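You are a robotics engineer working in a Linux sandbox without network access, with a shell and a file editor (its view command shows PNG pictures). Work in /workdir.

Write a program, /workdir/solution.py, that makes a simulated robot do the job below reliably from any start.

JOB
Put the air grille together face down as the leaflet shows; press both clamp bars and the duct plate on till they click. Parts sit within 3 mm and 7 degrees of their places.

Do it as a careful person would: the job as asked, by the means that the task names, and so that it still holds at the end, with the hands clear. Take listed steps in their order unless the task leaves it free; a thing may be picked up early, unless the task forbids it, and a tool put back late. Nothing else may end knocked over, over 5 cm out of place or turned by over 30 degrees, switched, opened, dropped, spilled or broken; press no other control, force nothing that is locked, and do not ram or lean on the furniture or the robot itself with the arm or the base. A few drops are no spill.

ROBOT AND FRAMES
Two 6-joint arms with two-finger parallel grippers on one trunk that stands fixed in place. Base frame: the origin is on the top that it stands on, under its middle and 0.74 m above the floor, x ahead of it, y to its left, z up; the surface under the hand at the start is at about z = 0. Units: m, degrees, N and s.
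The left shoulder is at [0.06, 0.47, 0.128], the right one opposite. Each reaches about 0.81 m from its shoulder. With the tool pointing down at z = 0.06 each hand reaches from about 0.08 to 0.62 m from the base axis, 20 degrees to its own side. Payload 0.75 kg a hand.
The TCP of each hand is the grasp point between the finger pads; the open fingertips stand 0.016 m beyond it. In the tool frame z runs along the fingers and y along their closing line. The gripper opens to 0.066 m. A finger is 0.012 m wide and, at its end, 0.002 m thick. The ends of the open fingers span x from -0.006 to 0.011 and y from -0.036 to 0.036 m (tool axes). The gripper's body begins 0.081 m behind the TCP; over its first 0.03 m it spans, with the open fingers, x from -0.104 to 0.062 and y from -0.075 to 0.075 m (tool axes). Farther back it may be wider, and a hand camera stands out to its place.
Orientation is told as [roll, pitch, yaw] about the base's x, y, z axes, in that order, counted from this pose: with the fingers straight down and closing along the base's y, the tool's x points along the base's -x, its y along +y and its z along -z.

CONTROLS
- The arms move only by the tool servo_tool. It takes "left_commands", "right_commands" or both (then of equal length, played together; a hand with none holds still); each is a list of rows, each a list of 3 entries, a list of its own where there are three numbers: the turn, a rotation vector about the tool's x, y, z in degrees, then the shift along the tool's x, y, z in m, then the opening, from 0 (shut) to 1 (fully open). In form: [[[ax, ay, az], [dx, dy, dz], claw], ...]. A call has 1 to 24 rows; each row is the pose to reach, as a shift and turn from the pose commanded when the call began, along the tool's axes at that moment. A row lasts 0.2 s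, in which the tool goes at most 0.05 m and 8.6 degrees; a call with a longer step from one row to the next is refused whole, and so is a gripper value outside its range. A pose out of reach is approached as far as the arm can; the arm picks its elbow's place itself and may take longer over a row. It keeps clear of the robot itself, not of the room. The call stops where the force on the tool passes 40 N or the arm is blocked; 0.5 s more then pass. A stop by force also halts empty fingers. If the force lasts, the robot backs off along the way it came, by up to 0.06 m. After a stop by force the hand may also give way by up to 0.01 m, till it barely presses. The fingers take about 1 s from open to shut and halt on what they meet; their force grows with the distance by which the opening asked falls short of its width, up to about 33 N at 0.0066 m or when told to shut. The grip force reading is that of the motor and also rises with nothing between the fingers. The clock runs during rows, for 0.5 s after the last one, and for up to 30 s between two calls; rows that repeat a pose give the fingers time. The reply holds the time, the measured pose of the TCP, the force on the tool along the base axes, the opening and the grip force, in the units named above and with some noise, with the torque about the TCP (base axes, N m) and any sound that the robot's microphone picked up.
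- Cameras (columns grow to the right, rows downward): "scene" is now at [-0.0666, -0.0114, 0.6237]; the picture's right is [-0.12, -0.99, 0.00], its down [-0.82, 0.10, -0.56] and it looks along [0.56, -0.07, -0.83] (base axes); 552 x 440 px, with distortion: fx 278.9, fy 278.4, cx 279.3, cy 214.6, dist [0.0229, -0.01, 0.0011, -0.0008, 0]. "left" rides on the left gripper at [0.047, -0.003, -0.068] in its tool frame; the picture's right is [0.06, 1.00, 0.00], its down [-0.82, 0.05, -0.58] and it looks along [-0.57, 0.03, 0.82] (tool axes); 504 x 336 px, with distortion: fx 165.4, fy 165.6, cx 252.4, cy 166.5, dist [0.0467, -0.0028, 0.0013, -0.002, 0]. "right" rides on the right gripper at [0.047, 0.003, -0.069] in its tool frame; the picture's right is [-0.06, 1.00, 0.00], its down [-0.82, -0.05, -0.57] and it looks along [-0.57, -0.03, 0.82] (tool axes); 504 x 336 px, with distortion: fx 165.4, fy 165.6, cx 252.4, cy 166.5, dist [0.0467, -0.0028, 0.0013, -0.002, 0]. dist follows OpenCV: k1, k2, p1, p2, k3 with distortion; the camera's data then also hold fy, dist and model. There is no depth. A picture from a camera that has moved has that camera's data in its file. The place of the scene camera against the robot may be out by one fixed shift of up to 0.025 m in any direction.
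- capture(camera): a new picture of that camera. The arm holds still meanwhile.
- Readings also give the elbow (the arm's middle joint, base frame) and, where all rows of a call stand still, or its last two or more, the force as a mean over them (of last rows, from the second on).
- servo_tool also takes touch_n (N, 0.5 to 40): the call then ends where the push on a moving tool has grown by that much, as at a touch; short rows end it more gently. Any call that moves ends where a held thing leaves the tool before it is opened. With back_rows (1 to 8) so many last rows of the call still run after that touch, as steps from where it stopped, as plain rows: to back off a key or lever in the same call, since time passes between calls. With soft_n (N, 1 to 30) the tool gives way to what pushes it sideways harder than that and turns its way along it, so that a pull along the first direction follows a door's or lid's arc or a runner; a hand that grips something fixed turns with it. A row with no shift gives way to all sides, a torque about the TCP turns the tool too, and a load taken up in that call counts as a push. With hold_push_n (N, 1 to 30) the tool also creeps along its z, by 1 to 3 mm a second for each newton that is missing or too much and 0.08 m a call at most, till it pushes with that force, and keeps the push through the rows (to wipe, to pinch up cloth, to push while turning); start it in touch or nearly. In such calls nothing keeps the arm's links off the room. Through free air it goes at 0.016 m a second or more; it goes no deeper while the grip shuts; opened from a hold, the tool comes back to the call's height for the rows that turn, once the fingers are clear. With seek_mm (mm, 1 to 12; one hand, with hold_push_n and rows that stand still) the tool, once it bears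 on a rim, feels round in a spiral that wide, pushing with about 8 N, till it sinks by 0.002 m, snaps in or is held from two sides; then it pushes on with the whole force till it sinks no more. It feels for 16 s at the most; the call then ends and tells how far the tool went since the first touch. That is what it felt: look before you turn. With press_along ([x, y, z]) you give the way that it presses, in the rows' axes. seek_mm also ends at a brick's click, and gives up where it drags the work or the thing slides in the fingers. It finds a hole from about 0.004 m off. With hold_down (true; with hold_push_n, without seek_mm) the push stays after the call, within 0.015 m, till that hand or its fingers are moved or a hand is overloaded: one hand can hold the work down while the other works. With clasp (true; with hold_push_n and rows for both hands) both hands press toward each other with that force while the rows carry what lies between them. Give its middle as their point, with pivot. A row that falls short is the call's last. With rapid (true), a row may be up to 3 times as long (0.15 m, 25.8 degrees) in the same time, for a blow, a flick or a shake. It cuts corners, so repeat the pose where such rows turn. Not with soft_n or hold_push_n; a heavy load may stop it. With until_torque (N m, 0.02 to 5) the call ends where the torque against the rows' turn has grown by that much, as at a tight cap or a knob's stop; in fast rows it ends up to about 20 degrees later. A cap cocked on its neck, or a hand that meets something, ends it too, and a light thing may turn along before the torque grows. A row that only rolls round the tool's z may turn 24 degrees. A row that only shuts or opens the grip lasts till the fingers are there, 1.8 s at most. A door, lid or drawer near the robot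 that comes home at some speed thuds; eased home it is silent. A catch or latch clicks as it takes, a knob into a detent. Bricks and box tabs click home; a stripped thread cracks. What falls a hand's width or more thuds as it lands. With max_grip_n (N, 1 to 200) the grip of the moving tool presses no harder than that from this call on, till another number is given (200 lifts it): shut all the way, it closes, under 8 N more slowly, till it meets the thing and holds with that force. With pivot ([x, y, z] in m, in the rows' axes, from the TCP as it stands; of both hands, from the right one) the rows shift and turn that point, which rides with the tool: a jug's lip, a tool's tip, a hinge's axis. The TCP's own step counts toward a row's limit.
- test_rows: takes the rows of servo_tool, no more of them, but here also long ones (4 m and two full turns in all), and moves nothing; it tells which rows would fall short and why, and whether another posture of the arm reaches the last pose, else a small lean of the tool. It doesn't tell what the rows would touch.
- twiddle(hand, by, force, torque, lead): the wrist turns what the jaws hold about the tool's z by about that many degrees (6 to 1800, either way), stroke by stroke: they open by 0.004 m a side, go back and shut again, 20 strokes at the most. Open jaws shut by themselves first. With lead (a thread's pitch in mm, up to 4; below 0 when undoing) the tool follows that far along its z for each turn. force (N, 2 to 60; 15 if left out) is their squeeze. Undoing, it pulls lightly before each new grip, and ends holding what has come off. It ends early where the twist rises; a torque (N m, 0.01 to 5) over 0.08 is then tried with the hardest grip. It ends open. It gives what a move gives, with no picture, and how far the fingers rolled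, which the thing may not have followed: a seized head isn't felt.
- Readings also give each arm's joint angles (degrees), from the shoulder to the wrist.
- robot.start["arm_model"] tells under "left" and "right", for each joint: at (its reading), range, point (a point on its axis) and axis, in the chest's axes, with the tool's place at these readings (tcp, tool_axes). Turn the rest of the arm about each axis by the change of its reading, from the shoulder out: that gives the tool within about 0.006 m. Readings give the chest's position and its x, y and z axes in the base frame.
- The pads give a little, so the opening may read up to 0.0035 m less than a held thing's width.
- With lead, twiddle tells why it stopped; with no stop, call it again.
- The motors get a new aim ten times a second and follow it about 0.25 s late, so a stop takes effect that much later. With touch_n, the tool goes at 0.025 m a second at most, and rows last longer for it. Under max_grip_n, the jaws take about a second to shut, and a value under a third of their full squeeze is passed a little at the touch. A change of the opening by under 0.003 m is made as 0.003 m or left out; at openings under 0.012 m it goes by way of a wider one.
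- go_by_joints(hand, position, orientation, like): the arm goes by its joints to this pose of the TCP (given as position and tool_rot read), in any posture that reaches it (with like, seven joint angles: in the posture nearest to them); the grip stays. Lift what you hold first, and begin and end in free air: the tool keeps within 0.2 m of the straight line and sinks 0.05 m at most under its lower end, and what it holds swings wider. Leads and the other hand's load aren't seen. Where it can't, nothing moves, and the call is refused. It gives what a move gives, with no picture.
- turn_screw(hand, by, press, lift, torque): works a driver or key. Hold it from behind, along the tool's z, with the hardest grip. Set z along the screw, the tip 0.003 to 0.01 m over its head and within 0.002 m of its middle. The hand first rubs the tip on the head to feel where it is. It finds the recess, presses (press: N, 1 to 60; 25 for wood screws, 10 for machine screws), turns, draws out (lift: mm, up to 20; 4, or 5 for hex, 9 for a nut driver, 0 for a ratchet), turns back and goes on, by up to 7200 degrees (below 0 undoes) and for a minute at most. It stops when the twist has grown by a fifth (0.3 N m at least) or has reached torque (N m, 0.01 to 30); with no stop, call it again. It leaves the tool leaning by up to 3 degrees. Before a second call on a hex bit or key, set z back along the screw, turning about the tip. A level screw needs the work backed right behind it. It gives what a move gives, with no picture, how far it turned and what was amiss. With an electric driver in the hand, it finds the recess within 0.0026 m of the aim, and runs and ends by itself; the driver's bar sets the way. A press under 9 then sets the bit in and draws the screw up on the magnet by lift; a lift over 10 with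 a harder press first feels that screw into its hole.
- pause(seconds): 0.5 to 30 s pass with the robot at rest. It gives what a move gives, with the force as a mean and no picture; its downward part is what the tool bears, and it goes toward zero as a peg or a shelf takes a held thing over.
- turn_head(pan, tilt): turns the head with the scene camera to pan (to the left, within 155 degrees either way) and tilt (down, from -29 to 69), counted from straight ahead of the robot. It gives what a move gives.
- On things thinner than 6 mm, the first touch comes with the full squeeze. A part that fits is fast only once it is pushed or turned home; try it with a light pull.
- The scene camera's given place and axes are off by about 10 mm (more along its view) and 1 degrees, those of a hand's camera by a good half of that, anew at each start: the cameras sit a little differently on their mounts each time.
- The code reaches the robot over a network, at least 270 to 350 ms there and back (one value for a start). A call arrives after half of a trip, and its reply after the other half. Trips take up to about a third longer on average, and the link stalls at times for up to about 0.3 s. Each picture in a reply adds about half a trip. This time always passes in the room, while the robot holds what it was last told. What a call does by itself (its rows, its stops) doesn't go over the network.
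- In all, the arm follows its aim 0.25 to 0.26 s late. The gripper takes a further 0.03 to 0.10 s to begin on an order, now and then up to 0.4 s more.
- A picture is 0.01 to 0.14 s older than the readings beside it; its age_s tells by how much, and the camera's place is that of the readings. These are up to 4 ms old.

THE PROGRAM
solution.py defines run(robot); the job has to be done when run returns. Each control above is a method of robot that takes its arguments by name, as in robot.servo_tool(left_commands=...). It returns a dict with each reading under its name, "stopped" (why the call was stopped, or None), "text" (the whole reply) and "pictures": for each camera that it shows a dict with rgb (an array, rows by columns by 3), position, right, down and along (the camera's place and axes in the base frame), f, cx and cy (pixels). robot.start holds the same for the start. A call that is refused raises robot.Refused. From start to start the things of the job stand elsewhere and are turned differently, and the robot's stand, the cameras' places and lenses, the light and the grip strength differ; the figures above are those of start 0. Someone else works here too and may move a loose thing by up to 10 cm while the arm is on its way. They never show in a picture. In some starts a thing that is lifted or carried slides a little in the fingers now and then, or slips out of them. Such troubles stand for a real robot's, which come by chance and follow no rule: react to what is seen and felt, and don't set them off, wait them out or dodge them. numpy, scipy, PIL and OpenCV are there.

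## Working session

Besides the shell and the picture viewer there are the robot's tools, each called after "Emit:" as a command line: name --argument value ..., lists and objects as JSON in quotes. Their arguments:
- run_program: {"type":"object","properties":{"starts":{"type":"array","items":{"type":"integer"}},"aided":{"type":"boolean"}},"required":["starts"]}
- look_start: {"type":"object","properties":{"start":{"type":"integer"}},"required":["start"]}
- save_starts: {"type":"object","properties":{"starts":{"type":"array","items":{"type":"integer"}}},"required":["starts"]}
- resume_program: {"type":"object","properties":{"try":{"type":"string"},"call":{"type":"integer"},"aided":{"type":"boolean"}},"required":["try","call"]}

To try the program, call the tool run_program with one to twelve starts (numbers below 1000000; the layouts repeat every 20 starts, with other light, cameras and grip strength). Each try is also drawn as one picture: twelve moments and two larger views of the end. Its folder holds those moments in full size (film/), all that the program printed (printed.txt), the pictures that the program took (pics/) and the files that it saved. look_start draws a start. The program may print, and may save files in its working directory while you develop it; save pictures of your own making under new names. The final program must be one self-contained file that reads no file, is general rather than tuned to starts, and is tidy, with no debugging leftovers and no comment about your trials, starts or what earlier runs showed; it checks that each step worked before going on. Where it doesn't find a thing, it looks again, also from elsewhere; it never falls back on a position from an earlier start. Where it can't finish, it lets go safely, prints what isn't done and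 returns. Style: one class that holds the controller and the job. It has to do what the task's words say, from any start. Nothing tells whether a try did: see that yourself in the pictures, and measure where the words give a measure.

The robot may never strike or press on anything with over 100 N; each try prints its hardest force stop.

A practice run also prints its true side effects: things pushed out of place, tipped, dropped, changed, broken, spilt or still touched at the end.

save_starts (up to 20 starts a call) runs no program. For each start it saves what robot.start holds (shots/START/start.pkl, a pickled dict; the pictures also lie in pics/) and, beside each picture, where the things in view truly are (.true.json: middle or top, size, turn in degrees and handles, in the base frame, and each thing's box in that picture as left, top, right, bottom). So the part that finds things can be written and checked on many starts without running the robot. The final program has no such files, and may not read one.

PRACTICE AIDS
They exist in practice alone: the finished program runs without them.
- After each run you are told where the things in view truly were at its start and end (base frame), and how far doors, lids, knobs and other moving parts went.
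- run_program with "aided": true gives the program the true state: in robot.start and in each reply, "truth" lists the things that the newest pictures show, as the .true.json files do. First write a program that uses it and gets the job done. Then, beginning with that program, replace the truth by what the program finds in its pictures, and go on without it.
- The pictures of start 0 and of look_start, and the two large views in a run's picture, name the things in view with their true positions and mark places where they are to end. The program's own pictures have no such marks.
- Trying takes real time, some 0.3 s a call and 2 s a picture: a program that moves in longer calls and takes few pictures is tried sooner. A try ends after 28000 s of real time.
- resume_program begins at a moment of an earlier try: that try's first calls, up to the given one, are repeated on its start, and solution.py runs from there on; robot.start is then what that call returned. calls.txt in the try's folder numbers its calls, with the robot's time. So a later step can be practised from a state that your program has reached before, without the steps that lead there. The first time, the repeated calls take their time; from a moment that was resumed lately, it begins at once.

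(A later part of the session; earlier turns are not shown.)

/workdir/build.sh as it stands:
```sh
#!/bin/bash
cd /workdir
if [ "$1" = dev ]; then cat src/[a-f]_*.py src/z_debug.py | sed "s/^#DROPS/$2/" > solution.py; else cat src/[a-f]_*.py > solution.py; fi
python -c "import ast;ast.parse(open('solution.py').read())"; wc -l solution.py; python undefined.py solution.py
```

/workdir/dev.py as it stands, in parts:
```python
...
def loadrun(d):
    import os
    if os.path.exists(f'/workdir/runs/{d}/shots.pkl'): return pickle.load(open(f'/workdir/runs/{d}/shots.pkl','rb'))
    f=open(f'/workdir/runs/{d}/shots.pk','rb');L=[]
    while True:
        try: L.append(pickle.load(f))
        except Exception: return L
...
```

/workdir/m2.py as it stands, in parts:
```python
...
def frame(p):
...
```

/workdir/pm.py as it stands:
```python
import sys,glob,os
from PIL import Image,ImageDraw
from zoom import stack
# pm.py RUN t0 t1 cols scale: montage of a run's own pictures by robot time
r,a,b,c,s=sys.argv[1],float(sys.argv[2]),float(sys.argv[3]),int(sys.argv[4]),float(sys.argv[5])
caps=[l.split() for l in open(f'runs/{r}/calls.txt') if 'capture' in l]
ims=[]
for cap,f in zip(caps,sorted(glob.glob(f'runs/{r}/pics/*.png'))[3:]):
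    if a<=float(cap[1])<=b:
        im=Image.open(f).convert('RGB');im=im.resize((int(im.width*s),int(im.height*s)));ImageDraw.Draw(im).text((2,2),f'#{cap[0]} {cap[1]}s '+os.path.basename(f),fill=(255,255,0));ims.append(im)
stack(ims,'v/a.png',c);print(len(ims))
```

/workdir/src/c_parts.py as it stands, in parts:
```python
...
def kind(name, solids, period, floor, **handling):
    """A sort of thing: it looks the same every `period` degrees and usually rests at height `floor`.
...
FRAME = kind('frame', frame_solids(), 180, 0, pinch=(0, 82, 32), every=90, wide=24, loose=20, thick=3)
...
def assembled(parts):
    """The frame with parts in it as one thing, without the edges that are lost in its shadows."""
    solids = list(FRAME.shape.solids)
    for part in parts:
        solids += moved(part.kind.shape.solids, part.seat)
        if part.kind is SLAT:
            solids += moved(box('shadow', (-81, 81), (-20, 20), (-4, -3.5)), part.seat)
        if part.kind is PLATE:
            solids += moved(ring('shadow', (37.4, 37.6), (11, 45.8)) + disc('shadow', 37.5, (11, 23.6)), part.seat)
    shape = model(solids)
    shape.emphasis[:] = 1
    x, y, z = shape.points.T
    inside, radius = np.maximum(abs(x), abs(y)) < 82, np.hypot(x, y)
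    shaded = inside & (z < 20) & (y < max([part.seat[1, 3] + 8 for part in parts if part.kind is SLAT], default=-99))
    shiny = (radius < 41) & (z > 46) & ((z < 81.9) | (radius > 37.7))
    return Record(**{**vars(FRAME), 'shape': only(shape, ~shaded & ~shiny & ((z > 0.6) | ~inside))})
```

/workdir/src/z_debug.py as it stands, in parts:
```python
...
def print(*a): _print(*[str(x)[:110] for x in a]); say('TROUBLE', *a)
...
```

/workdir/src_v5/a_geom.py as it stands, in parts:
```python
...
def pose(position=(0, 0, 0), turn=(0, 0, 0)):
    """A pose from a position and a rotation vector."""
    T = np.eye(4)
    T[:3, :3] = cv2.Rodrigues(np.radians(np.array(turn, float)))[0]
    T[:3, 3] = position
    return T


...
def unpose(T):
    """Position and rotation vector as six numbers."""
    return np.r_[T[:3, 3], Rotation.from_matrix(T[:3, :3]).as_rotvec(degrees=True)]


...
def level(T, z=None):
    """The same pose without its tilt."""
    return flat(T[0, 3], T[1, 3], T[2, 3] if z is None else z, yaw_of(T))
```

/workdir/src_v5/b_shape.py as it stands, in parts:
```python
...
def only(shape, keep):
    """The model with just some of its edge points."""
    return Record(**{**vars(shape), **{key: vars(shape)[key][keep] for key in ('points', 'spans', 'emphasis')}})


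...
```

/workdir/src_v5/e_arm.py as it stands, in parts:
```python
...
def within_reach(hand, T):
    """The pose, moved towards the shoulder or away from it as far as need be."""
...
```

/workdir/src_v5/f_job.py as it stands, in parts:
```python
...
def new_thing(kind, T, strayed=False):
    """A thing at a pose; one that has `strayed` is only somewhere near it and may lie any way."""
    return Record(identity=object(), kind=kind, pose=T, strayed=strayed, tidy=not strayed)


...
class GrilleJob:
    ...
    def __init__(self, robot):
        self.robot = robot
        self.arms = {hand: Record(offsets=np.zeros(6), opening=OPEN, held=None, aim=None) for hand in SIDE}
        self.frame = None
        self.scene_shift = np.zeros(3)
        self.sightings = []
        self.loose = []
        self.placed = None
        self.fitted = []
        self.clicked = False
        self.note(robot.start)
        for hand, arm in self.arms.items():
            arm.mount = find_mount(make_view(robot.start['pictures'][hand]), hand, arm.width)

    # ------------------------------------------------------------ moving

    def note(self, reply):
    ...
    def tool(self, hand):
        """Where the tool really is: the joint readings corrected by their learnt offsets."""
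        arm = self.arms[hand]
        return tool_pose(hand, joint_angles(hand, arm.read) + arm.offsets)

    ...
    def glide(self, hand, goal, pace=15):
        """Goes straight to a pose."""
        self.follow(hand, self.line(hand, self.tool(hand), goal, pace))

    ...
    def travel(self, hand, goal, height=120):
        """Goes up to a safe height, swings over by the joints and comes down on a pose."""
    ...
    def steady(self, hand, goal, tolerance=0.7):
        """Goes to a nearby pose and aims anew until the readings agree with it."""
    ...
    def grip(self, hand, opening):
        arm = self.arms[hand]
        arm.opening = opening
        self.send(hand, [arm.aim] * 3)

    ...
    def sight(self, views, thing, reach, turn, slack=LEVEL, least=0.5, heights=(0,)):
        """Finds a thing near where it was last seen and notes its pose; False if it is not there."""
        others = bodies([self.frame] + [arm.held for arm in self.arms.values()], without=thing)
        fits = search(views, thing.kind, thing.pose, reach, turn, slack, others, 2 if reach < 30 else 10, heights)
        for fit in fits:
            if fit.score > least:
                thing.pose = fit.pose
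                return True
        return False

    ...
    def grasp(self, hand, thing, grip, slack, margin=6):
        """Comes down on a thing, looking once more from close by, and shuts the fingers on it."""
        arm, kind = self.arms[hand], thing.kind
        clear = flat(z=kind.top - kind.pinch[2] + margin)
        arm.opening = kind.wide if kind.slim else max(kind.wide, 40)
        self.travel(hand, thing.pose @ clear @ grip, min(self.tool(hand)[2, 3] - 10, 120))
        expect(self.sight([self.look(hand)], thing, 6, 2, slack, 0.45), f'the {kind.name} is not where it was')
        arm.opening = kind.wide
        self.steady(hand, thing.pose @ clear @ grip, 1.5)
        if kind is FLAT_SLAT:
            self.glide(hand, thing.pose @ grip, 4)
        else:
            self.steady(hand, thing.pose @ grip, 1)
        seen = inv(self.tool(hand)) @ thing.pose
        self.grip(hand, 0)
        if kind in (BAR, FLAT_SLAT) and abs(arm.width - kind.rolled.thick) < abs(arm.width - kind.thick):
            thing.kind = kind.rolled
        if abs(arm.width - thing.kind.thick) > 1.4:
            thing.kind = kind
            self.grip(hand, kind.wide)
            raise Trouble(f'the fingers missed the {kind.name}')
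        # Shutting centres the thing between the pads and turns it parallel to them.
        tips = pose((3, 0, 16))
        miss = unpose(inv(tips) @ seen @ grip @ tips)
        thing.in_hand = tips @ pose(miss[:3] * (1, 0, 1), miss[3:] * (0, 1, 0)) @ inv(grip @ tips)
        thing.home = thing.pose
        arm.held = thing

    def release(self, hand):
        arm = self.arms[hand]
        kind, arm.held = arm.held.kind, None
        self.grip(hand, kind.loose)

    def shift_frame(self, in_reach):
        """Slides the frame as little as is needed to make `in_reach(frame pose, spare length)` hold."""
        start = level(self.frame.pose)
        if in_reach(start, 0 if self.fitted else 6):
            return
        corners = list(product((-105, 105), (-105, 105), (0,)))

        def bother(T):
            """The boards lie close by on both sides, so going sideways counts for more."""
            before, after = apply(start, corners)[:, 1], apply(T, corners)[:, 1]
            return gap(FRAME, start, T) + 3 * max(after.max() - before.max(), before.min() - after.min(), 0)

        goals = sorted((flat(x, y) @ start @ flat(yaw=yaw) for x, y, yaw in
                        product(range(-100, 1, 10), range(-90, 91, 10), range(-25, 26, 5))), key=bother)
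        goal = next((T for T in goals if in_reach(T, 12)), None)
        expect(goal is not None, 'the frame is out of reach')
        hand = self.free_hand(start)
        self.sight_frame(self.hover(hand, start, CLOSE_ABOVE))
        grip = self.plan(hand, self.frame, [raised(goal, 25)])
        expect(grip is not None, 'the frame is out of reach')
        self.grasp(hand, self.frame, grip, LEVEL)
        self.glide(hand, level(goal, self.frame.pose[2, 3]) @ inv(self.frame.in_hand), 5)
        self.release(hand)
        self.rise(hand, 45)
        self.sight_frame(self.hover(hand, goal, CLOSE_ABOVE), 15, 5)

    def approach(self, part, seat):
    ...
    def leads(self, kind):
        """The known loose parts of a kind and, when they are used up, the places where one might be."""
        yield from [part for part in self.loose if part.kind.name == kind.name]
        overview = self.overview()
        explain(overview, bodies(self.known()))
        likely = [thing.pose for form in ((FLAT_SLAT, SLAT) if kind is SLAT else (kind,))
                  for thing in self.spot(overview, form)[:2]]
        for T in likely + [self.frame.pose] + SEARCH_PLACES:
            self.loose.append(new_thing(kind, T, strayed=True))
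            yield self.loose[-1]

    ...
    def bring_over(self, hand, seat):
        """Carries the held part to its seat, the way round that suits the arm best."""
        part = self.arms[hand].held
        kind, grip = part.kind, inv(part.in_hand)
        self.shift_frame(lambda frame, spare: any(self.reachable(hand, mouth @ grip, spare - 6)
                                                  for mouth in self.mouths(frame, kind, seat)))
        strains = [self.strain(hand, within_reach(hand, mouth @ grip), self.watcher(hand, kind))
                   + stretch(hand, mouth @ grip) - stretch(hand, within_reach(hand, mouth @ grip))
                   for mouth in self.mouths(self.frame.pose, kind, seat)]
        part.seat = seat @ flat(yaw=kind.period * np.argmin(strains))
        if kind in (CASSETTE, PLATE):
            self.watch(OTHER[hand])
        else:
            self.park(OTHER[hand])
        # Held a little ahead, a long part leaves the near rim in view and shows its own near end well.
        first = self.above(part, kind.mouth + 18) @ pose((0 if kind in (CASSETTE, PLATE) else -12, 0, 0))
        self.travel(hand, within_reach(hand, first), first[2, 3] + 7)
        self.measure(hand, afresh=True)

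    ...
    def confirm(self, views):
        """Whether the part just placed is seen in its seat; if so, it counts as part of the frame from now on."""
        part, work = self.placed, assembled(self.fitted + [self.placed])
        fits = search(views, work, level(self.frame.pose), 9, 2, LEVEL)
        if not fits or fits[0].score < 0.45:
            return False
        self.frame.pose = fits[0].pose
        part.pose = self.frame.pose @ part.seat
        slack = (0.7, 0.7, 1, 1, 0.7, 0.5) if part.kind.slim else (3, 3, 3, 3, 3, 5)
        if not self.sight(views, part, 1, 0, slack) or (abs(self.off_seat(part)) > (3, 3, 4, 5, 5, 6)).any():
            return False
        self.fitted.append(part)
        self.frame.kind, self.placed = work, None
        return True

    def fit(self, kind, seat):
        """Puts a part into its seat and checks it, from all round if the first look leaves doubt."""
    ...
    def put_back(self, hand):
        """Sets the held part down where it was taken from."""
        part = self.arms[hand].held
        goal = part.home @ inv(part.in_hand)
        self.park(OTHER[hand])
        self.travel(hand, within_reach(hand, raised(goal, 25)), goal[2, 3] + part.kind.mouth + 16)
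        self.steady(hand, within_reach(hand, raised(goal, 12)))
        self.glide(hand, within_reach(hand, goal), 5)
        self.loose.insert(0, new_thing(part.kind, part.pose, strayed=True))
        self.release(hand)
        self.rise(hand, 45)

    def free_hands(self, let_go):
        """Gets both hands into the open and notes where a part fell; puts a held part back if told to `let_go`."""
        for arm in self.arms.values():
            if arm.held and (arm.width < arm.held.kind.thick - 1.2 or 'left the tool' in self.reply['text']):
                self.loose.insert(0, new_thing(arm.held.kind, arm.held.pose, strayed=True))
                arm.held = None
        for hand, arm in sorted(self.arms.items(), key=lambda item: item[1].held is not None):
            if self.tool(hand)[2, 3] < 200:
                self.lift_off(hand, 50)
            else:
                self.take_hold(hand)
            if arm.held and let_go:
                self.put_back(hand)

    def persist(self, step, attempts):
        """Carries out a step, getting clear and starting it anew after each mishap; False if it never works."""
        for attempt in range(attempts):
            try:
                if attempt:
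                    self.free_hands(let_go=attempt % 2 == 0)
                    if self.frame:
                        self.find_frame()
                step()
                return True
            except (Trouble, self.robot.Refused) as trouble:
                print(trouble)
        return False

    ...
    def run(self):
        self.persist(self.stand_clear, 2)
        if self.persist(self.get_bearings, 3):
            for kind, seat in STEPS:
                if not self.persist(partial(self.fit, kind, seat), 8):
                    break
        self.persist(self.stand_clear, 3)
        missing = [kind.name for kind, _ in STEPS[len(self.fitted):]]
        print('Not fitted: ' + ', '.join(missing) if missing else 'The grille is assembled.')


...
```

View /workdir/v/a.png

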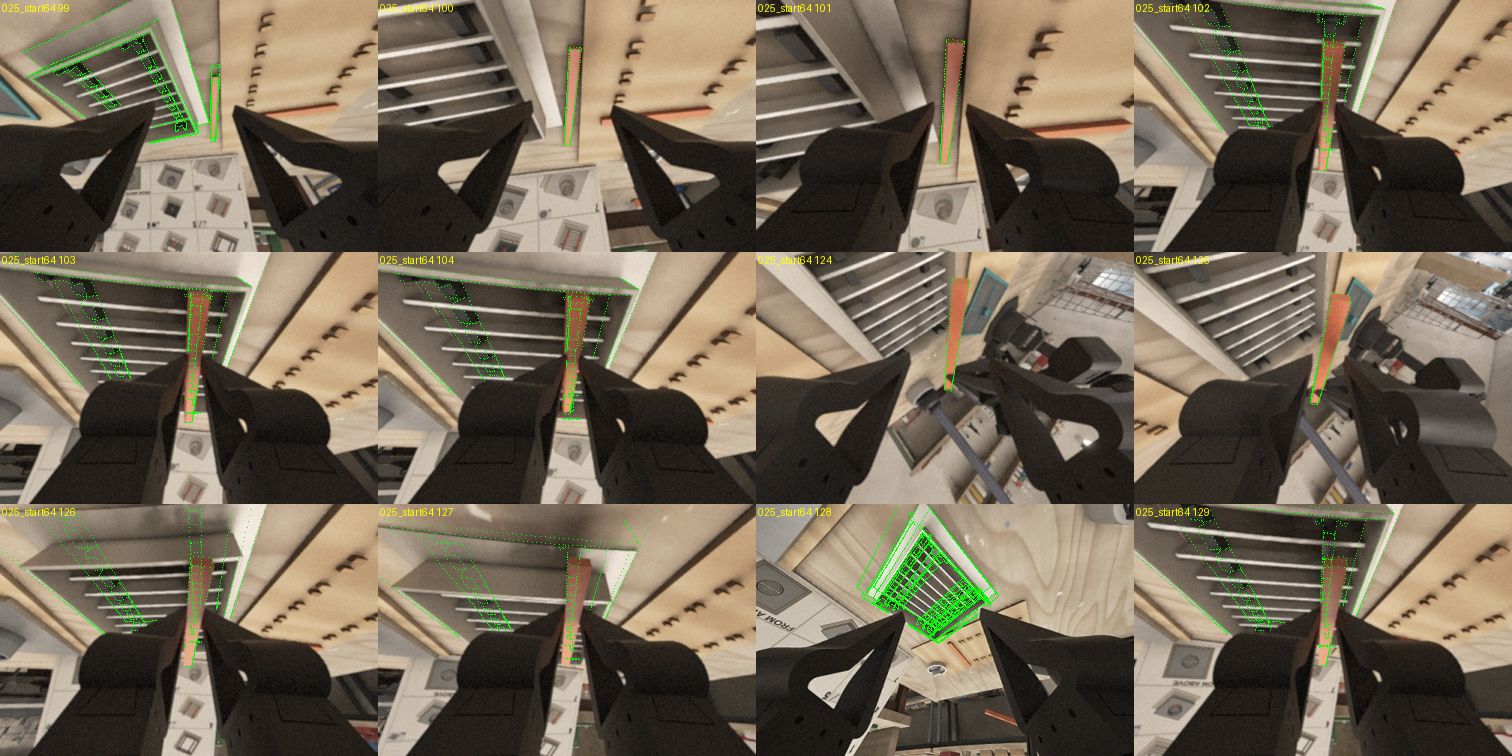

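```bash
cd /workdir; python - <<'E'
from dev import *
S=loadrun('025_start64')
for i in range(116,130):
    t=[t for t in S[i]['truth'] or [] if t['name']=='grille frame']
    print(i,S[i]['cam'],t and (t[0]['centre'],t[0]['yaw']),unpose(S[i]['frame'])[[0,1,5]], unpose(S[i]['tools']['left'])[:3],unpose(S[i]['tools']['right'])[:3])
E
cat hd.py h2.py
```

```text
116 left ([0.292, -0.015, 0.022], -82.0) [297.02 -11.12 -81.51] [293.7   38.4   82.64] [ 250.04 -400.72  210.45]
117 left ([0.292, -0.015, 0.022], -82.0) [297.79 -13.18 -81.29] [282.12  32.25  72.38] [ 250.04 -400.72  210.45]
118 left ([0.292, -0.015, 0.022], -82.0) [297.81 -13.93 -81.39] [282.67  31.75  57.23] [ 250.04 -400.72  210.45]
119 left ([0.292, -0.015, 0.022], -82.0) [298.23 -13.94 -81.24] [282.01  33.87  45.78] [ 250.04 -400.72  210.45]
120 right ([0.293, -0.017, 0.022], -82.0) [298.29 -13.89 -81.26] [280.08   9.55 145.88] [329.41 -77.72 139.25]
121 right ([0.293, -0.017, 0.022], -82.0) [298.29 -13.89 -81.26] [280.07   9.65 146.08] [328.83 -43.55 174.93]
122 right ([0.293, -0.017, 0.022], -82.0) [298.29 -13.89 -81.26] [280.07   9.74 146.18] [327.57 -23.44 155.15]
123 left ([0.293, -0.017, 0.022], -82.0) [298.29 -13.89 -81.26] [328.34  77.51 139.63] [251.47  -9.87 146.15]
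124 left ([0.293, -0.017, 0.022], -82.0) [298.29 -13.89 -81.26] [330.43  41.61 175.77] [251.36  -9.87 146.15]
125 left ([0.293, -0.017, 0.022], -82.0) [298.29 -13.89 -81.26] [329.82  22.05 159.57] [251.26  -9.97 146.24]
126 left ([0.325, 0.002, 0.022], -75.0) [298.29 -13.89 -81.26] [263.45  34.55  83.99] [ 249.83 -399.67  209.81]
127 left ([0.325, 0.002, 0.022], -75.0) [291.6   -6.87 -73.89] [239.8   30.41  67.92] [ 249.83 -399.77  209.81]
128 right ([0.325, 0.002, 0.022], -75.0) [291.6   -6.87 -73.89] [251.45 398.62 209.01] [271.61 -44.96 200.7 ]
129 left ([0.325, 0.002, 0.022], -75.0) [330.4    3.98 -73.88] [287.37  45.84  83.5 ] [ 252.41 -397.9   210.07]
from dev import *
import re
def cases(runs):
    for r in runs:
        S=loadrun(r);txt=open(f'runs/{r}/dev.txt').read()
        for m in re.finditer(r'VIEWS (\d+) (\w+)',txt):
            i=int(m[1])
            if i+2<len(S): yield r,i,m[2],S[i:i+3]
RUNS=['020_start2']+[f'021_start{k}' for k in (4,5,8,11,14,19)]
exec(open('src/f_job.py').read())
def job_of(S):
    j=GrilleJob.__new__(GrilleJob);sh=S[0]
    j.arms={h:Record(held=None) for h in SIDE}
    j.fitted=[Record(kind=globals()[n],seat=T) for n,T in sh['fitted']]
    j.frame=new_thing(assembled(j.fitted) if j.fitted else FRAME,sh['frame'])
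    j.loose=[new_thing(globals()[n],T,s) for n,T,s in sh['loose']]
    j.views=[viewof(s) for s in S];j.look_all_round=lambda T:j.views
    return j
def truths(S,name):
    T={}
    for s in S:
        for t in s['truth']:
            if t['name'].endswith(name): T[tuple(np.round(np.array(t['centre'])*200))]=t
    return list(T.values())
from hd import *
import multiprocessing as mp
_s=search;LAST=[]
def search(*a,**k):
    f=_s(*a,**k);LAST.append((a[1],f));return f
import hd;hd.search=search
def one(c):
    r,i,k,S=c;j=job_of(S);p=j.loose[0];t0=time.time();LAST.clear();lead=p.pose[:3,3].copy()
    ok=j.hunt(p);cc=apply(p.pose,(0,0,p.kind.top/2));t=min(truths(S,p.kind.name),key=lambda t:norm(np.array(t['centre'])*1000-cc))
    sc=' '.join(f"{kk.name[:2]}{'F' if kk is FLAT_SLAT else ''}:{[round(float(f.score),2) for f in fs[:3]]}" for kk,fs in LAST[1:])
    Z=(inv(level(p.pose))@p.pose)
    txt=f"{r[4:]} {i} {k[:4]} {ok} {'FLAT' if p.kind is FLAT_SLAT else ''} err {(cc-np.array(t['centre'])*1000).round()} z{cc[2]:.0f} yaw {wrap(yaw_of(p.pose)-t['yaw']-90*('bar' in t['name']),p.kind.period):.0f} r/p {unpose(Z)[3:5].round()} T{t['tilt']} {sc} {time.time()-t0:.0f}s"
    return txt,[show(v,[(p.kind.shape,p.pose)] if ok else [],s=1,gamma=.8,crop=(90,40,410,270),text=f'{r[4:]} {i}') for v in j.views]
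if __name__=='__main__':
    C=[c for c in cases(eval(sys.argv[2]) if len(sys.argv)>2 else RUNS) if re.search(sys.argv[1],f'{c[0][4:]} {c[1]} {c[2]}')]
    R=mp.Pool(2).map(one,C,1)
    for t,_ in R: print(t)
    pickle.dump([im for _,im in R],open('v/h2.pkl','wb'))
```

```bash
cd /workdir; python - <<'E'
import glob,re,collections,numpy as np
D=collections.defaultdict(list)
for d in sorted(glob.glob('runs/02[2345]*')):
    n=0;look=''
    for l in open(d+'/dev.txt'):
        if 'look ' in l: look=l.split()[1]
        if 'CHECK' in l and l.strip().endswith('True'): n+=1
        m=re.match(r'\s+search FRAME (\d+) sc ([\d.]+)',l)
        if m: D[(int(m[1]),min(n,1) if n<7 else n)].append((float(m[2]),d[5:]+':'+look))
for k in sorted(D):
    v=sorted(D[k]);print(k,len(v),'med',v[len(v)//2][0],[f'{a} {b}' for a,b in v[:3]])
E
```

```text
(5, 0) 97 med 0.6 ['0.5 023_start41:15', '0.51 024_start56:15', '0.52 023_start41:16']
(5, 1) 564 med 0.64 ['0.48 023_start41:23', '0.49 023_start46:44', '0.5 023_start41:61']
(5, 7) 115 med 0.73 ['0.33 025_start64:127', '0.59 023_start45:76', '0.63 023_start45:71']
(5, 8) 103 med 0.67 ['0.56 022_start3:71', '0.59 022_start3:70', '0.6 022_start3:72']
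(5, 11) 64 med 0.79 ['0.63 023_start46:125', '0.66 023_start45:110', '0.68 024_start47:97']
(6, 0) 3 med 0.58 ['0.57 023_start46:15', '0.58 023_start46:10', '0.6 024_start52:10']
(6, 9) 103 med 0.65 ['0.41 023_start47:90', '0.45 023_start47:101', '0.46 023_start47:100']
(6, 10) 109 med 0.68 ['0.3 023_start47:110', '0.31 023_start47:107', '0.36 024_start47:89']
(9, 0) 30 med 0.69 ['0.59 023_start46:9', '0.59 024_start52:9', '0.64 023_start46:14']
(9, 1) 183 med 0.73 ['0.36 025_start64:52', '0.4 025_start64:46', '0.48 023_start45:43']
(9, 7) 32 med 0.76 ['0.59 025_start64:108', '0.64 025_start64:99', '0.66 025_start65:111']
(9, 8) 34 med 0.71 ['0.57 023_start47:72', '0.57 025_start64:139', '0.59 024_start58:71']
(9, 9) 27 med 0.63 ['0.55 023_start47:96', '0.56 024_start58:86', '0.57 024_start52:89']
(9, 10) 29 med 0.75 ['0.68 023_start50:88', '0.7 022_start3:84', '0.72 023_start48:90']
(9, 11) 29 med 0.79 ['0.41 023_start45:105', '0.45 023_start49:91', '0.6 025_start65:152']
(12, 0) 27 med 0.65 ['0.57 024_start54:11', '0.58 023_start41:11', '0.59 024_start59:11']
(12, 1) 159 med 0.73 ['0.62 024_start58:18', '0.63 023_start41:20', '0.64 024_start58:25']
(12, 7) 32 med 0.81 ['0.47 025_start64:126', '0.74 023_start41:65', '0.76 023_start45:70']
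(12, 8) 30 med 0.76 ['0.62 022_start3:69', '0.7 023_start48:72', '0.7 025_start64:142']
(12, 11) 26 med 0.83 ['0.78 023_start47:137', '0.78 024_start47:95', '0.78 024_start58:99']
(15, 0) 3 med 0.62 ['0.6 024_start52:11', '0.62 023_start46:11', '0.67 023_start46:16']
(15, 9) 28 med 0.68 ['0.51 023_start47:84', '0.51 023_start47:99', '0.52 024_start47:78']
(15, 10) 31 med 0.68 ['0.55 023_start47:129', '0.57 023_start47:124', '0.57 024_start47:88']
(35, 0) 54 med 0.68 ['0.59 024_start56:2', '0.61 023_start50:2', '0.61 025_start64:6']
(55, 0) 54 med 0.74 ['0.5 023_start47:1', '0.57 024_start53:1', '0.58 024_start47:1']
(120, 1) 29 med 0.77 ['0.63 025_start68:18', '0.67 025_start65:18', '0.68 025_start65:42']
(120, 7) 7 med 0.85 ['0.76 025_start68:76', '0.83 025_start64:105', '0.83 025_start65:108']
(120, 8) 1 med 0.68 ['0.68 023_start47:69']
(120, 9) 2 med 0.63 ['0.62 023_start47:88', '0.63 023_start47:93']
(120, 10) 4 med 0.56 ['0.55 023_start47:111', '0.56 023_start47:108', '0.56 023_start47:118']
(400, 0) 27 med 0.71 ['0.61 023_start47:0', '0.61 024_start47:0', '0.63 022_start3:0']
```

```bash
cd /workdir; python - <<'E'
import re
def sub(f,a,b,n=1):
    s=open(f).read();assert s.count(a)>=1,(f,a);assert n!=1 or s.count(a)==1,(f,a,s.count(a));open(f,'w').write(s.replace(a,b))
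J='src/f_job.py';C='src/c_parts.py';V='src/d_vision.py'
# carry height
sub(J,"self.travel(hand, within_reach(hand, first), first[2, 3] + 7)","self.travel(hand, within_reach(hand, first), max(first[2, 3] + 35, min(self.tool(hand)[2, 3], 170)))")
sub(J,"goal[2, 3] + part.kind.mouth + 16)","goal[2, 3] + part.kind.mouth + 45)")
# slips per hand
sub(J,"""        for arm in self.arms.values():
            if arm.held and (arm.width < arm.held.kind.thick - 1.2 or 'left the tool' in self.reply['text']):
""","""        for hand, arm in self.arms.items():
            slipped = f'({hand} hand): the held thing left' in self.reply['text']
            if arm.held and (slipped or arm.width < arm.held.kind.thick - 1.2):
""")
sub(J,"""        self.glide(hand, level(goal, self.frame.pose[2, 3]) @ inv(self.frame.in_hand), 5)
        self.release(hand)
""","""        try:
            self.glide(hand, level(goal, self.frame.pose[2, 3]) @ inv(self.frame.in_hand), 5)
        finally:
            self.release(hand)
""")
# covered frame
sub(C,"""    return Record(**{**vars(FRAME), 'shape': only(shape, ~shaded & ~shiny & ((z > 0.6) | ~inside))})""",
"""    work = Record(**{**vars(FRAME), 'shape': only(shape, ~shaded & ~shiny & ((z > 0.6) | ~inside))})
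    # Once a part covers the frame, the fingers find no room at its wall and take it by that part.
    cover, height = parts[-1].kind, parts[-1].seat[2, 3]
    if not cover.slim:
        vars(work).update({key: vars(cover)[key] for key in ('every', 'wide', 'loose', 'thick')},
                          pinch=np.add(cover.pinch, (0, 0, height)), top=cover.top + height)
    return work""")
# narrow opening after a miss
sub(J,"strayed=strayed, tidy=not strayed)","strayed=strayed, tidy=not strayed, misses=0)")
sub(J,"""        arm.opening = kind.wide if kind.slim else max(kind.wide, 40)
""","""        # Fingers that took in a neighbour too, or landed on one, may get past it with less of an opening.
        wide = kind.thick + 6 if kind.slim and thing.misses % 2 else kind.wide
        arm.opening = kind.wide if kind.slim else max(kind.wide, 40)
""")
sub(J,"""        arm.opening = kind.wide
        self.steady(hand, thing.pose @ clear @ grip, 1.5)
""","""        self.grip(hand, wide)
        self.steady(hand, thing.pose @ clear @ grip, 1.5)
        thing.misses += 1
""")
sub(J,"""            self.grip(hand, kind.wide)
            raise""","""            self.grip(hand, wide)
            raise""")
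sub(J,"""        yield from [part for part in self.loose if part.kind.name == kind.name]
""","""        yield from sorted((part for part in self.loose if part.kind.name == kind.name), key=lambda p: p.misses // 3)
""")
# strictness
sub(J,"        self.clicked = False\n        self.note(robot.start)","        self.clicked = False\n        self.strictness = 1\n        self.note(robot.start)")
sub(J,"            if fit.score > least:","            if fit.score > least * self.strictness:")
sub(J,"fits[0].score < 0.45:","fits[0].score < 0.45 * self.strictness:")
sub(J,"""        for attempt in range(attempts):
            try:
""","""        for attempt in range(attempts):
            # In poor light even a true fit scores low, so a little less is asked each time.
            self.strictness = 1 - 0.025 * attempt
            try:
""")
sub(J,"kind, seat), 8):","kind, seat), 10):")
E
grep -n "self.grip(hand, wide)" -B12 -A12 src/f_job.py | sed -n 1,50p
```

```text
406-
407-    # ------------------------------------------------------------ handling
408-
409-    def grasp(self, hand, thing, grip, slack, margin=6):
410-        """Comes down on a thing, looking once more from close by, and shuts the fingers on it."""
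411-        arm, kind = self.arms[hand], thing.kind
412-        clear = flat(z=kind.top - kind.pinch[2] + margin)
413-        # Fingers that took in a neighbour too, or landed on one, may get past it with less of an opening.
414-        wide = kind.thick + 6 if kind.slim and thing.misses % 2 else kind.wide
415-        arm.opening = kind.wide if kind.slim else max(kind.wide, 40)
416-        self.travel(hand, thing.pose @ clear @ grip, min(self.tool(hand)[2, 3] - 10, 120))
417-        expect(self.sight([self.look(hand)], thing, 6, 2, slack, 0.45), f'the {kind.name} is not where it was')
418:        self.grip(hand, wide)
419-        self.steady(hand, thing.pose @ clear @ grip, 1.5)
420-        thing.misses += 1
421-        if kind is FLAT_SLAT:
422-            self.glide(hand, thing.pose @ grip, 4)
423-        else:
424-            self.steady(hand, thing.pose @ grip, 1)
425-        seen = inv(self.tool(hand)) @ thing.pose
426-        self.grip(hand, 0)
427-        if kind in (BAR, FLAT_SLAT) and abs(arm.width - kind.rolled.thick) < abs(arm.width - kind.thick):
428-            thing.kind = kind.rolled
429-        if abs(arm.width - thing.kind.thick) > 1.4:
430-            thing.kind = kind
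431:            self.grip(hand, wide)
432-            raise Trouble(f'the fingers missed the {kind.name}')
433-        # Shutting centres the thing between the pads and turns it parallel to them.
434-        tips = pose((3, 0, 16))
435-        miss = unpose(inv(tips) @ seen @ grip @ tips)
436-        thing.in_hand = tips @ pose(miss[:3] * (1, 0, 1), miss[3:] * (0, 1, 0)) @ inv(grip @ tips)
437-        thing.home = thing.pose
438-        arm.held = thing
439-
440-    def release(self, hand):
441-        arm = self.arms[hand]
442-        kind, arm.held = arm.held.kind, None
443-        self.grip(hand, kind.loose)
```

```bash
cd /workdir; cat > ed.py <<'E'
J='src/f_job.py';C='src/c_parts.py';V='src/d_vision.py';A='src/e_arm.py';Z='src/z_debug.py';G='src/a_geom.py';B='src/b_shape.py'
def sub(f,a,b,n=1):
    s=open(f).read();assert s.count(a)>=1,(f,a);assert n!=1 or s.count(a)==1,(f,a,s.count(a));open(f,'w').write(s.replace(a,b))
E
python - <<'E'
from ed import *
sub(J,"misses=0)","tries=0)")
sub(J,"thing.misses % 2","thing.tries % 2")
sub(J,"thing.misses += 1","thing.tries += 1")
sub(J,"p.misses // 3","p.tries // 3")
sub(J,"        arm.opening = kind.wide if kind.slim else max(kind.wide, 40)\n","        arm.opening = wide if kind.slim else max(wide, 40)\n")
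sub(J,"        self.grip(hand, wide)\n        self.steady(","        arm.opening = wide\n        self.steady(")
E
sed -i 's/    j.arms={h:Record(held=None) for h in SIDE}/    j.arms={h:Record(held=None) for h in SIDE};j.strictness=1/' hd.py; time python h2.py "SLAT|BAR" | cut -c1-150
```

```text
start2 18 SLAT True  err [ 2. -1.  1.] z50 yaw -1 r/p [  1. -23.] T23 sl:[0.67, 0.52, 0.49] slF:[0.44, 0.37, 0.29] 24s
start2 23 SLAT True  err [ 2. -2.  1.] z20 yaw -1 r/p [ 1. -0.] T0 sl:[0.68, 0.52, 0.5] slF:[0.3, 0.28, 0.28] 24s
start2 28 SLAT True  err [ 2. -2.  1.] z42 yaw -1 r/p [-1. 12.] T12 sl:[0.63, 0.51, 0.51] slF:[0.38, 0.32, 0.26] 27s
start2 33 BAR True  err [ 2. -3.  1.] z9 yaw -1 r/p [-5. -0.] T3 cl:[0.67, 0.46, 0.42] 14s
start4 11 SLAT True FLAT err [ 3. -1.  0.] z31 yaw 1 r/p [ 0. 21.] T92 sl:[0.42, 0.36, 0.34] slF:[0.69, 0.52, 0.47] 26s
start4 16 SLAT True FLAT err [5. 5. 2.] z23 yaw 2 r/p [-38.   1.] T29 sl:[0.67, 0.65, 0.64] slF:[0.49, 0.46, 0.46] 22s
start4 21 SLAT True FLAT err [ 1. -1.  1.] z16 yaw 1 r/p [-4.  7.] T91 sl:[0.49, 0.44, 0.39] slF:[0.84, 0.68, 0.67] 26s
start4 26 BAR True  err [2. 2. 2.] z17 yaw -23 r/p [-4.  1.] T90 cl:[0.72, 0.67, 0.62] 14s
start5 11 SLAT True  err [ 0. -2.  1.] z38 yaw -1 r/p [ -8. -18.] T17 sl:[0.72, 0.69, 0.67] slF:[0.56, 0.53, 0.52] 22s
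start5 16 SLAT True  err [ 0. -2.  1.] z49 yaw 0 r/p [ 2. 22.] T22 sl:[0.68, 0.54, 0.54] slF:[0.5, 0.4, 0.34] 24s
start5 21 SLAT True  err [ 2. -3.  1.] z20 yaw 0 r/p [-7. -0.] T0 sl:[0.76, 0.7, 0.66] slF:[0.55, 0.43, 0.4] 24s
start5 30 BAR True  err [-0. -4.  3.] z10 yaw -1 r/p [ 4. -2.] T2 cl:[0.73, 0.51, 0.45] 13s
start8 11 SLAT True FLAT err [ 6. -2.  1.] z17 yaw -1 r/p [30.  1.] T57 sl:[0.48, 0.48, 0.43] slF:[0.55, 0.53, 0.46] 26s
start8 16 SLAT True FLAT err [ 9. -3. -4.] z12 yaw -2 r/p [16.  4.] T57 sl:[0.39, 0.39, 0.39] slF:[0.51, 0.5, 0.43] 26s
start8 21 SLAT True FLAT err [ 8. -1.  1.] z17 yaw -0 r/p [30.  0.] T57 sl:[0.47, 0.45, 0.44] slF:[0.69, 0.57, 0.51] 25s
start8 26 BAR True  err [ 7. -2.  2.] z17 yaw 68 r/p [ 7. -3.] T88 cl:[0.77, 0.63, 0.62] 13s
start11 26 SLAT True  err [-0. -1.  1.] z33 yaw 0 r/p [ 9. 17.] T16 sl:[0.65, 0.52, 0.52] slF:[0.43, 0.4, 0.38] 22s
start11 31 SLAT False  err [-1. -7. 61.] z87 yaw -3 r/p [1. 1.] T5 sl:[0.39, 0.3, 0.29] slF:[0.28, 0.28, 0.28] 22s
start11 38 BAR True  err [-3.  2.  0.] z11 yaw -0 r/p [ 0. -4.] T4 cl:[0.63, 0.56, 0.42] 12s
start14 26 SLAT True FLAT err [4. 1. 0.] z2 yaw -0 r/p [-1. -1.] T90 sl:[0.35, 0.33, 0.32] slF:[0.84, 0.58, 0.56] 23s
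start14 31 SLAT True FLAT err [3. 1. 0.] z5 yaw 1 r/p [-2. -0.] T90 sl:[0.3, 0.28, 0.24] slF:[0.66, 0.48, 0.44] 24s
start14 36 SLAT True FLAT err [3. 2. 1.] z6 yaw 0 r/p [-2.  1.] T90 sl:[0.33, 0.33, 0.28] slF:[0.54, 0.43, 0.39] 22s
start14 41 BAR True  err [3. 2. 1.] z48 yaw -1 r/p [-2. 27.] T25 cl:[0.51, 0.31, 0.3] 13s
start19 18 SLAT True FLAT err [3. 2. 0.] z7 yaw 1 r/p [9. 3.] T98 sl:[0.52, 0.37, 0.36] slF:[0.9, 0.67, 0.64] 20s
start19 23 SLAT True FLAT err [2. 1. 0.] z7 yaw 1 r/p [12.  3.] T101 sl:[0.51, 0.46, 0.34] slF:[0.87, 0.8, 0.66] 19s
start19 28 SLAT True FLAT err [2. 1. 2.] z9 yaw 2 r/p [14.  2.] T104 sl:[0.38, 0.31, 0.29] slF:[0.71, 0.49, 0.47] 19s
start19 33 BAR True  err [ 3. -1.  3.] z41 yaw 1 r/p [ 6. -8.] T8 cl:[0.45, 0.36, 0.35] 11s
real	4m41.375s
user	9m10.563s
sys	0m1.684s
```

```bash
cd /workdir; ./build.sh dev "DROPS = {8:1, 9:1, 10:1, 11:1}"
```

```text
1566 solution.py
undefined []
no attr [] unused methods [] unused globals [] long [478, 1074, 1228]
```

Emit:
run_program --starts '[126,120,127,129,133,137]' --aided true

```text
start 126: the program ran to its end; ended at 1211 s after 438 calls; force stops 0; side effects: none; picture: runs/027_start126/film.png
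truly, at the start (base frame, m): grille frame middle [0.38, -0.033, 0.022], turned -170.0 degrees; grille slat middle [0.22, 0.218, 0.019], turned -88.0 degrees; grille slat middle [0.248, 0.219, 0.019], turned -88.0 degrees; grille slat middle [0.276, 0.22, 0.019], turned -88.0 degrees; grille slat middle [0.304, 0.221, 0.019], turned -88.0 degrees; grille slat middle [0.332, 0.221, 0.019], turned -88.0 degrees; grille slat middle [0.36, 0.222, 0.019], turned -88.0 degrees; grille slat middle [0.388, 0.223, 0.019], turned -88.0 degrees; filter cassette middle [0.227, -0.291, 0.021], turned 175.0 degrees; draught shutter middle [0.56, 0.296, 0.027], turned 132.0 degrees; clamp bar middle [0.422, 0.224, 0.014], turned 2.0 degrees; clamp bar middle [0.454, 0.225, 0.014], turned 2.0 degrees; duct plate middle [0.485, -0.275, 0.032], turned -90.0 degrees; grille slat board middle [0.375, 0.223, 0.009], turned -88.0 degrees; grille filter board middle [0.39, -0.275, 0.005], turned -90.0 degrees; air grille leaflet middle [0.676, -0.03, 0.133], turned -90.0 degrees
truly, at the end (base frame, m): grille frame middle [0.373, -0.039, 0.022], turned 168.0 degrees; grille slat middle [0.36, -0.097, 0.014], turned -12.0 degrees; grille slat middle [0.364, -0.078, 0.014], turned -12.0 degrees; grille slat middle [0.368, -0.058, 0.014], turned -12.0 degrees; grille slat middle [0.372, -0.038, 0.014], turned -12.0 degrees; grille slat middle [0.376, -0.018, 0.014], turned -12.0 degrees; grille slat middle [0.381, 0.001, 0.014], turned -12.0 degrees; grille slat middle [0.384, 0.021, 0.014], turned -12.0 degrees; filter cassette middle [0.348, -0.088, 0.056], turned 171.0 degrees; draught shutter middle [0.56, 0.296, 0.027], turned 132.0 degrees; clamp bar middle [0.422, -0.049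, 0.029], turned -12.0 degrees; clamp bar middle [0.324, -0.028, 0.029], turned -12.0 degrees; duct plate middle [0.485, -0.275, 0.032], turned -90.0 degrees; grille filter board middle [0.39, -0.275, 0.005], turned -90.0 degrees; grille slat board middle [0.375, 0.223, 0.009], turned -88.0 degrees
dropped on purpose
dropped on purpose
the frame is lost
the frame is lost
the frame is lost
the frame is lost
the frame is lost
the frame is lost
the frame is lost
the frame is lost
the frame is lost
Not fitted: filter cassette, duct plate, draught shutter

start 120: the program ran to its end; ended at 7191 s after 1585 calls; force stops 0; side effects: none; picture: runs/027_start120/film.png
truly, at the start (base frame, m): grille frame middle [0.335, 0.02, 0.022], turned -84.0 degrees; grille slat middle [0.225, 0.27, 0.019], turned -90.0 degrees; grille slat middle [0.253, 0.27, 0.019], turned -90.0 degrees; grille slat middle [0.281, 0.27, 0.019], turned -90.0 degrees; grille slat middle [0.309, 0.27, 0.019], turned -90.0 degrees; grille slat middle [0.337, 0.27, 0.019], turned -90.0 degrees; grille slat middle [0.365, 0.27, 0.019], turned -90.0 degrees; grille slat middle [0.393, 0.27, 0.019], turned -90.0 degrees; filter cassette middle [0.237, -0.291, 0.021], turned 123.0 degrees; draught shutter middle [0.537, 0.302, 0.028], turned -70.0 degrees; clamp bar middle [0.427, 0.27, 0.014], turned 0.0 degrees; clamp bar middle [0.459, 0.27, 0.014], turned 0.0 degrees; duct plate middle [0.485, -0.225, 0.032], turned -90.0 degrees; grille slat board middle [0.38, 0.27, 0.009], turned -90.0 degrees; grille filter board middle [0.39, -0.225, 0.005], turned -90.0 degrees; air grille leaflet middle [0.676, 0.02, 0.133], turned -90.0 degrees
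truly, at the end (base frame, m): grille frame middle [0.339, 0.025, 0.022], turned -84.0 degrees; filter cassette middle [0.339, 0.026, 0.046], turned 96.0 degrees; draught shutter middle [0.534, 0.14, 0.018], turned -144.0 degrees; duct plate middle [0.339, 0.025, 0.059], turned -84.0 degrees; grille slat board middle [0.38, 0.27, 0.009], turned -90.0 degrees; grille filter board middle [0.39, -0.225, 0.005], turned -90.0 degrees
stopped in row 5 (left hand): the held thing left the tool; the commanded pose is now the measured one
stopped in row 11 (left hand): the held thing left the tool; the commanded pose is now the measured one
stopped in row 6 (left hand): the held thing left the tool; the commanded pose is now the measured one
dropped on purpose
dropped on purpose
dropped on purpose
the frame is lost
the frame is lost
the frame is lost
the frame is lost
the frame is lost
the frame is lost
the frame is lost
the frame is lost
dropped on purpose
no draught shutter is to be found
no draught shutter is to be found
no draught shutter is to be found
no draught shutter is to be found
the fingers missed the draught shutter
no draught shutter is to be found
no draught shutter is to be found
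no draught shutter is to be found
the fingers missed the draught shutter
Not fitted: draught shutter

start 127: the program ran to its end; ended at 1681 s after 690 calls; force stops 1, the hardest at 40 N; side effects: none; picture: runs/027_start127/film.png
truly, at the start (base frame, m): grille frame middle [0.312, 0.051, 0.022], turned -100.0 degrees; grille slat middle [0.225, 0.32, 0.019], turned -90.0 degrees; grille slat middle [0.253, 0.32, 0.019], turned -90.0 degrees; grille slat middle [0.281, 0.32, 0.019], turned -90.0 degrees; grille slat middle [0.309, 0.32, 0.019], turned -90.0 degrees; grille slat middle [0.337, 0.32, 0.019], turned -90.0 degrees; grille slat middle [0.365, 0.32, 0.019], turned -90.0 degrees; grille slat middle [0.393, 0.32, 0.019], turned -90.0 degrees; filter cassette middle [0.269, -0.188, 0.021], turned -100.0 degrees; draught shutter middle [0.571, 0.345, 0.026], turned 129.0 degrees; clamp bar middle [0.427, 0.32, 0.014], turned 0.0 degrees; clamp bar middle [0.459, 0.32, 0.014], turned 0.0 degrees; duct plate middle [0.494, -0.206, 0.032], turned -89.0 degrees; grille slat board middle [0.38, 0.32, 0.009], turned -90.0 degrees; grille filter board middle [0.399, -0.208, 0.005], turned -89.0 degrees; air grille leaflet middle [0.681, 0.042, 0.133], turned -89.0 degrees
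truly, at the end (base frame, m): grille frame middle [0.324, 0.049, 0.022], turned -83.0 degrees; draught shutter middle [0.325, 0.049, 0.079], turned 98.0 degrees; duct plate middle [0.324, 0.049, 0.059], turned 7.0 degrees; grille slat board middle [0.381, 0.32, 0.009], turned -90.0 degrees; grille filter board middle [0.399, -0.208, 0.005], turned -89.0 degrees
stopped in row 5 (left hand): the held thing left the tool; the commanded pose is now the measured one
dropped on purpose
stopped in row 12 (right hand): the force on the tool passed its limit at 40 N (the readings are from after th
dropped on purpose
dropped on purpose
dropped on purpose
The grille is assembled.

start 129: the program ran to its end; ended at 1964 s after 618 calls; force stops 0; side effects: none; picture: runs/027_start129/film.png
truly, at the start (base frame, m): grille frame middle [0.217, 0.023, 0.022], turned -91.0 degrees; grille slat middle [0.113, 0.258, 0.019], turned -85.0 degrees; grille slat middle [0.141, 0.26, 0.019], turned -85.0 degrees; grille slat middle [0.169, 0.263, 0.019], turned -85.0 degrees; grille slat middle [0.197, 0.265, 0.019], turned -85.0 degrees; grille slat middle [0.225, 0.268, 0.019], turned -85.0 degrees; grille slat middle [0.253, 0.27, 0.019], turned -85.0 degrees; grille slat middle [0.281, 0.272, 0.019], turned -85.0 degrees; filter cassette middle [0.14, -0.187, 0.021], turned 171.0 degrees; draught shutter middle [0.429, 0.351, 0.028], turned -89.0 degrees; clamp bar middle [0.315, 0.275, 0.014], turned 5.0 degrees; clamp bar middle [0.422, 0.2, 0.014], turned 161.0 degrees; duct plate middle [0.356, -0.321, 0.032], turned -96.0 degrees; air grille leaflet middle [0.576, 0.02, 0.133], turned -90.0 degrees; grille slat board middle [0.268, 0.271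, 0.009], turned -85.0 degrees; grille filter board middle [0.29, -0.225, 0.005], turned -90.0 degrees
truly, at the end (base frame, m): grille frame middle [0.219, 0.025, 0.022], turned -92.0 degrees; draught shutter middle [0.219, 0.025, 0.079], turned -92.0 degrees; duct plate middle [0.219, 0.025, 0.059], turned -92.0 degrees; grille slat board middle [0.268, 0.271, 0.009], turned -85.0 degrees; grille filter board middle [0.29, -0.225, 0.005], turned -90.0 degrees
the fingers missed the clamp bar
stopped in row 5 (left hand): the held thing left the tool; the commanded pose is now the measured one
dropped on purpose
dropped on purpose
dropped on purpose
dropped on purpose
no draught shutter is to be found
The grille is assembled.

start 133: the program ran to its end; ended at 1612 s after 461 calls; force stops 0; side effects: none; picture: runs/027_start133/film.png
truly, at the start (base frame, m): grille frame middle [0.305, 0.013, 0.022], turned 84.0 degrees; grille slat middle [0.225, 0.27, 0.019], turned -90.0 degrees; grille slat middle [0.253, 0.27, 0.019], turned -90.0 degrees; grille slat middle [0.281, 0.27, 0.019], turned -90.0 degrees; grille slat middle [0.309, 0.27, 0.019], turned -90.0 degrees; grille slat middle [0.337, 0.27, 0.019], turned -90.0 degrees; grille slat middle [0.365, 0.27, 0.019], turned -90.0 degrees; grille slat middle [0.393, 0.27, 0.019], turned -90.0 degrees; filter cassette middle [0.23, -0.31, 0.021], turned -150.0 degrees; draught shutter middle [0.541, 0.338, 0.028], turned -169.0 degrees; clamp bar middle [0.427, 0.27, 0.014], turned 0.0 degrees; clamp bar middle [0.459, 0.27, 0.014], turned 0.0 degrees; duct plate middle [0.48, -0.336, 0.032], turned 172.0 degrees; grille slat board middle [0.38, 0.27, 0.009], turned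 -90.0 degrees; grille filter board middle [0.386, -0.237, 0.005], turned -91.0 degrees; air grille leaflet middle [0.675, 0.004, 0.133], turned -91.0 degrees
truly, at the end (base frame, m): grille frame middle [0.309, 0.004, 0.022], turned 83.0 degrees; filter cassette middle [0.31, 0.005, 0.046], turned -97.0 degrees; draught shutter middle [0.541, 0.338, 0.028], turned -169.0 degrees; duct plate middle [0.308, -0.005, 0.063], turned -96.0 degrees; grille slat board middle [0.38, 0.27, 0.009], turned -90.0 degrees; grille filter board middle [0.386, -0.237, 0.005], turned -91.0 degrees
dropped on purpose
dropped on purpose
dropped on purpose
the frame is lost
the frame is lost
the frame is lost
the frame is lost
the frame is lost
the frame is lost
the frame is lost
the frame is lost
the frame is lost
Not fitted: duct plate, draught shutter

start 137: the program ran to its end; ended at 1557 s after 629 calls; force stops 0; side effects: none; picture: runs/027_start137/film.png
truly, at the start (base frame, m): grille frame middle [0.336, 0.116, 0.022], turned -82.0 degrees; grille slat middle [0.218, 0.37, 0.019], turned -88.0 degrees; grille slat middle [0.246, 0.371, 0.019], turned -88.0 degrees; grille slat middle [0.274, 0.372, 0.019], turned -88.0 degrees; grille slat middle [0.302, 0.373, 0.019], turned -88.0 degrees; grille slat middle [0.33, 0.374, 0.019], turned -88.0 degrees; grille slat middle [0.358, 0.375, 0.019], turned -88.0 degrees; grille slat middle [0.386, 0.376, 0.019], turned -88.0 degrees; filter cassette middle [0.221, -0.214, 0.021], turned 90.0 degrees; draught shutter middle [0.51, 0.38, 0.028], turned -88.0 degrees; clamp bar middle [0.42, 0.377, 0.014], turned 2.0 degrees; clamp bar middle [0.452, 0.378, 0.014], turned 2.0 degrees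; duct plate middle [0.485, -0.147, 0.032], turned -90.0 degrees; grille slat board middle [0.373, 0.375, 0.009], turned -88.0 degrees; grille filter board middle [0.39, -0.147, 0.005], turned -90.0 degrees
truly, at the end (base frame, m): grille frame middle [0.325, 0.13, 0.022], turned -84.0 degrees; filter cassette middle [0.324, 0.129, 0.046], turned 95.0 degrees; draught shutter middle [0.43, 0.233, 0.038], turned -71.0 degrees; duct plate middle [0.325, 0.13, 0.059], turned -84.0 degrees; grille slat board middle [0.374, 0.375, 0.009], turned -88.0 degrees; grille filter board middle [0.39, -0.147, 0.005], turned -90.0 degrees
dropped on purpose
dropped on purpose
the frame is lost
dropped on purpose
dropped on purpose
the right arm fell short
the right arm fell short
the right arm fell short
the right arm fell short
the right arm fell short
the right arm fell short
the right arm fell short
the right arm fell short
the right arm fell short
the right arm fell short
the right arm fell short
the right arm fell short
Not fitted: draught shutter
```

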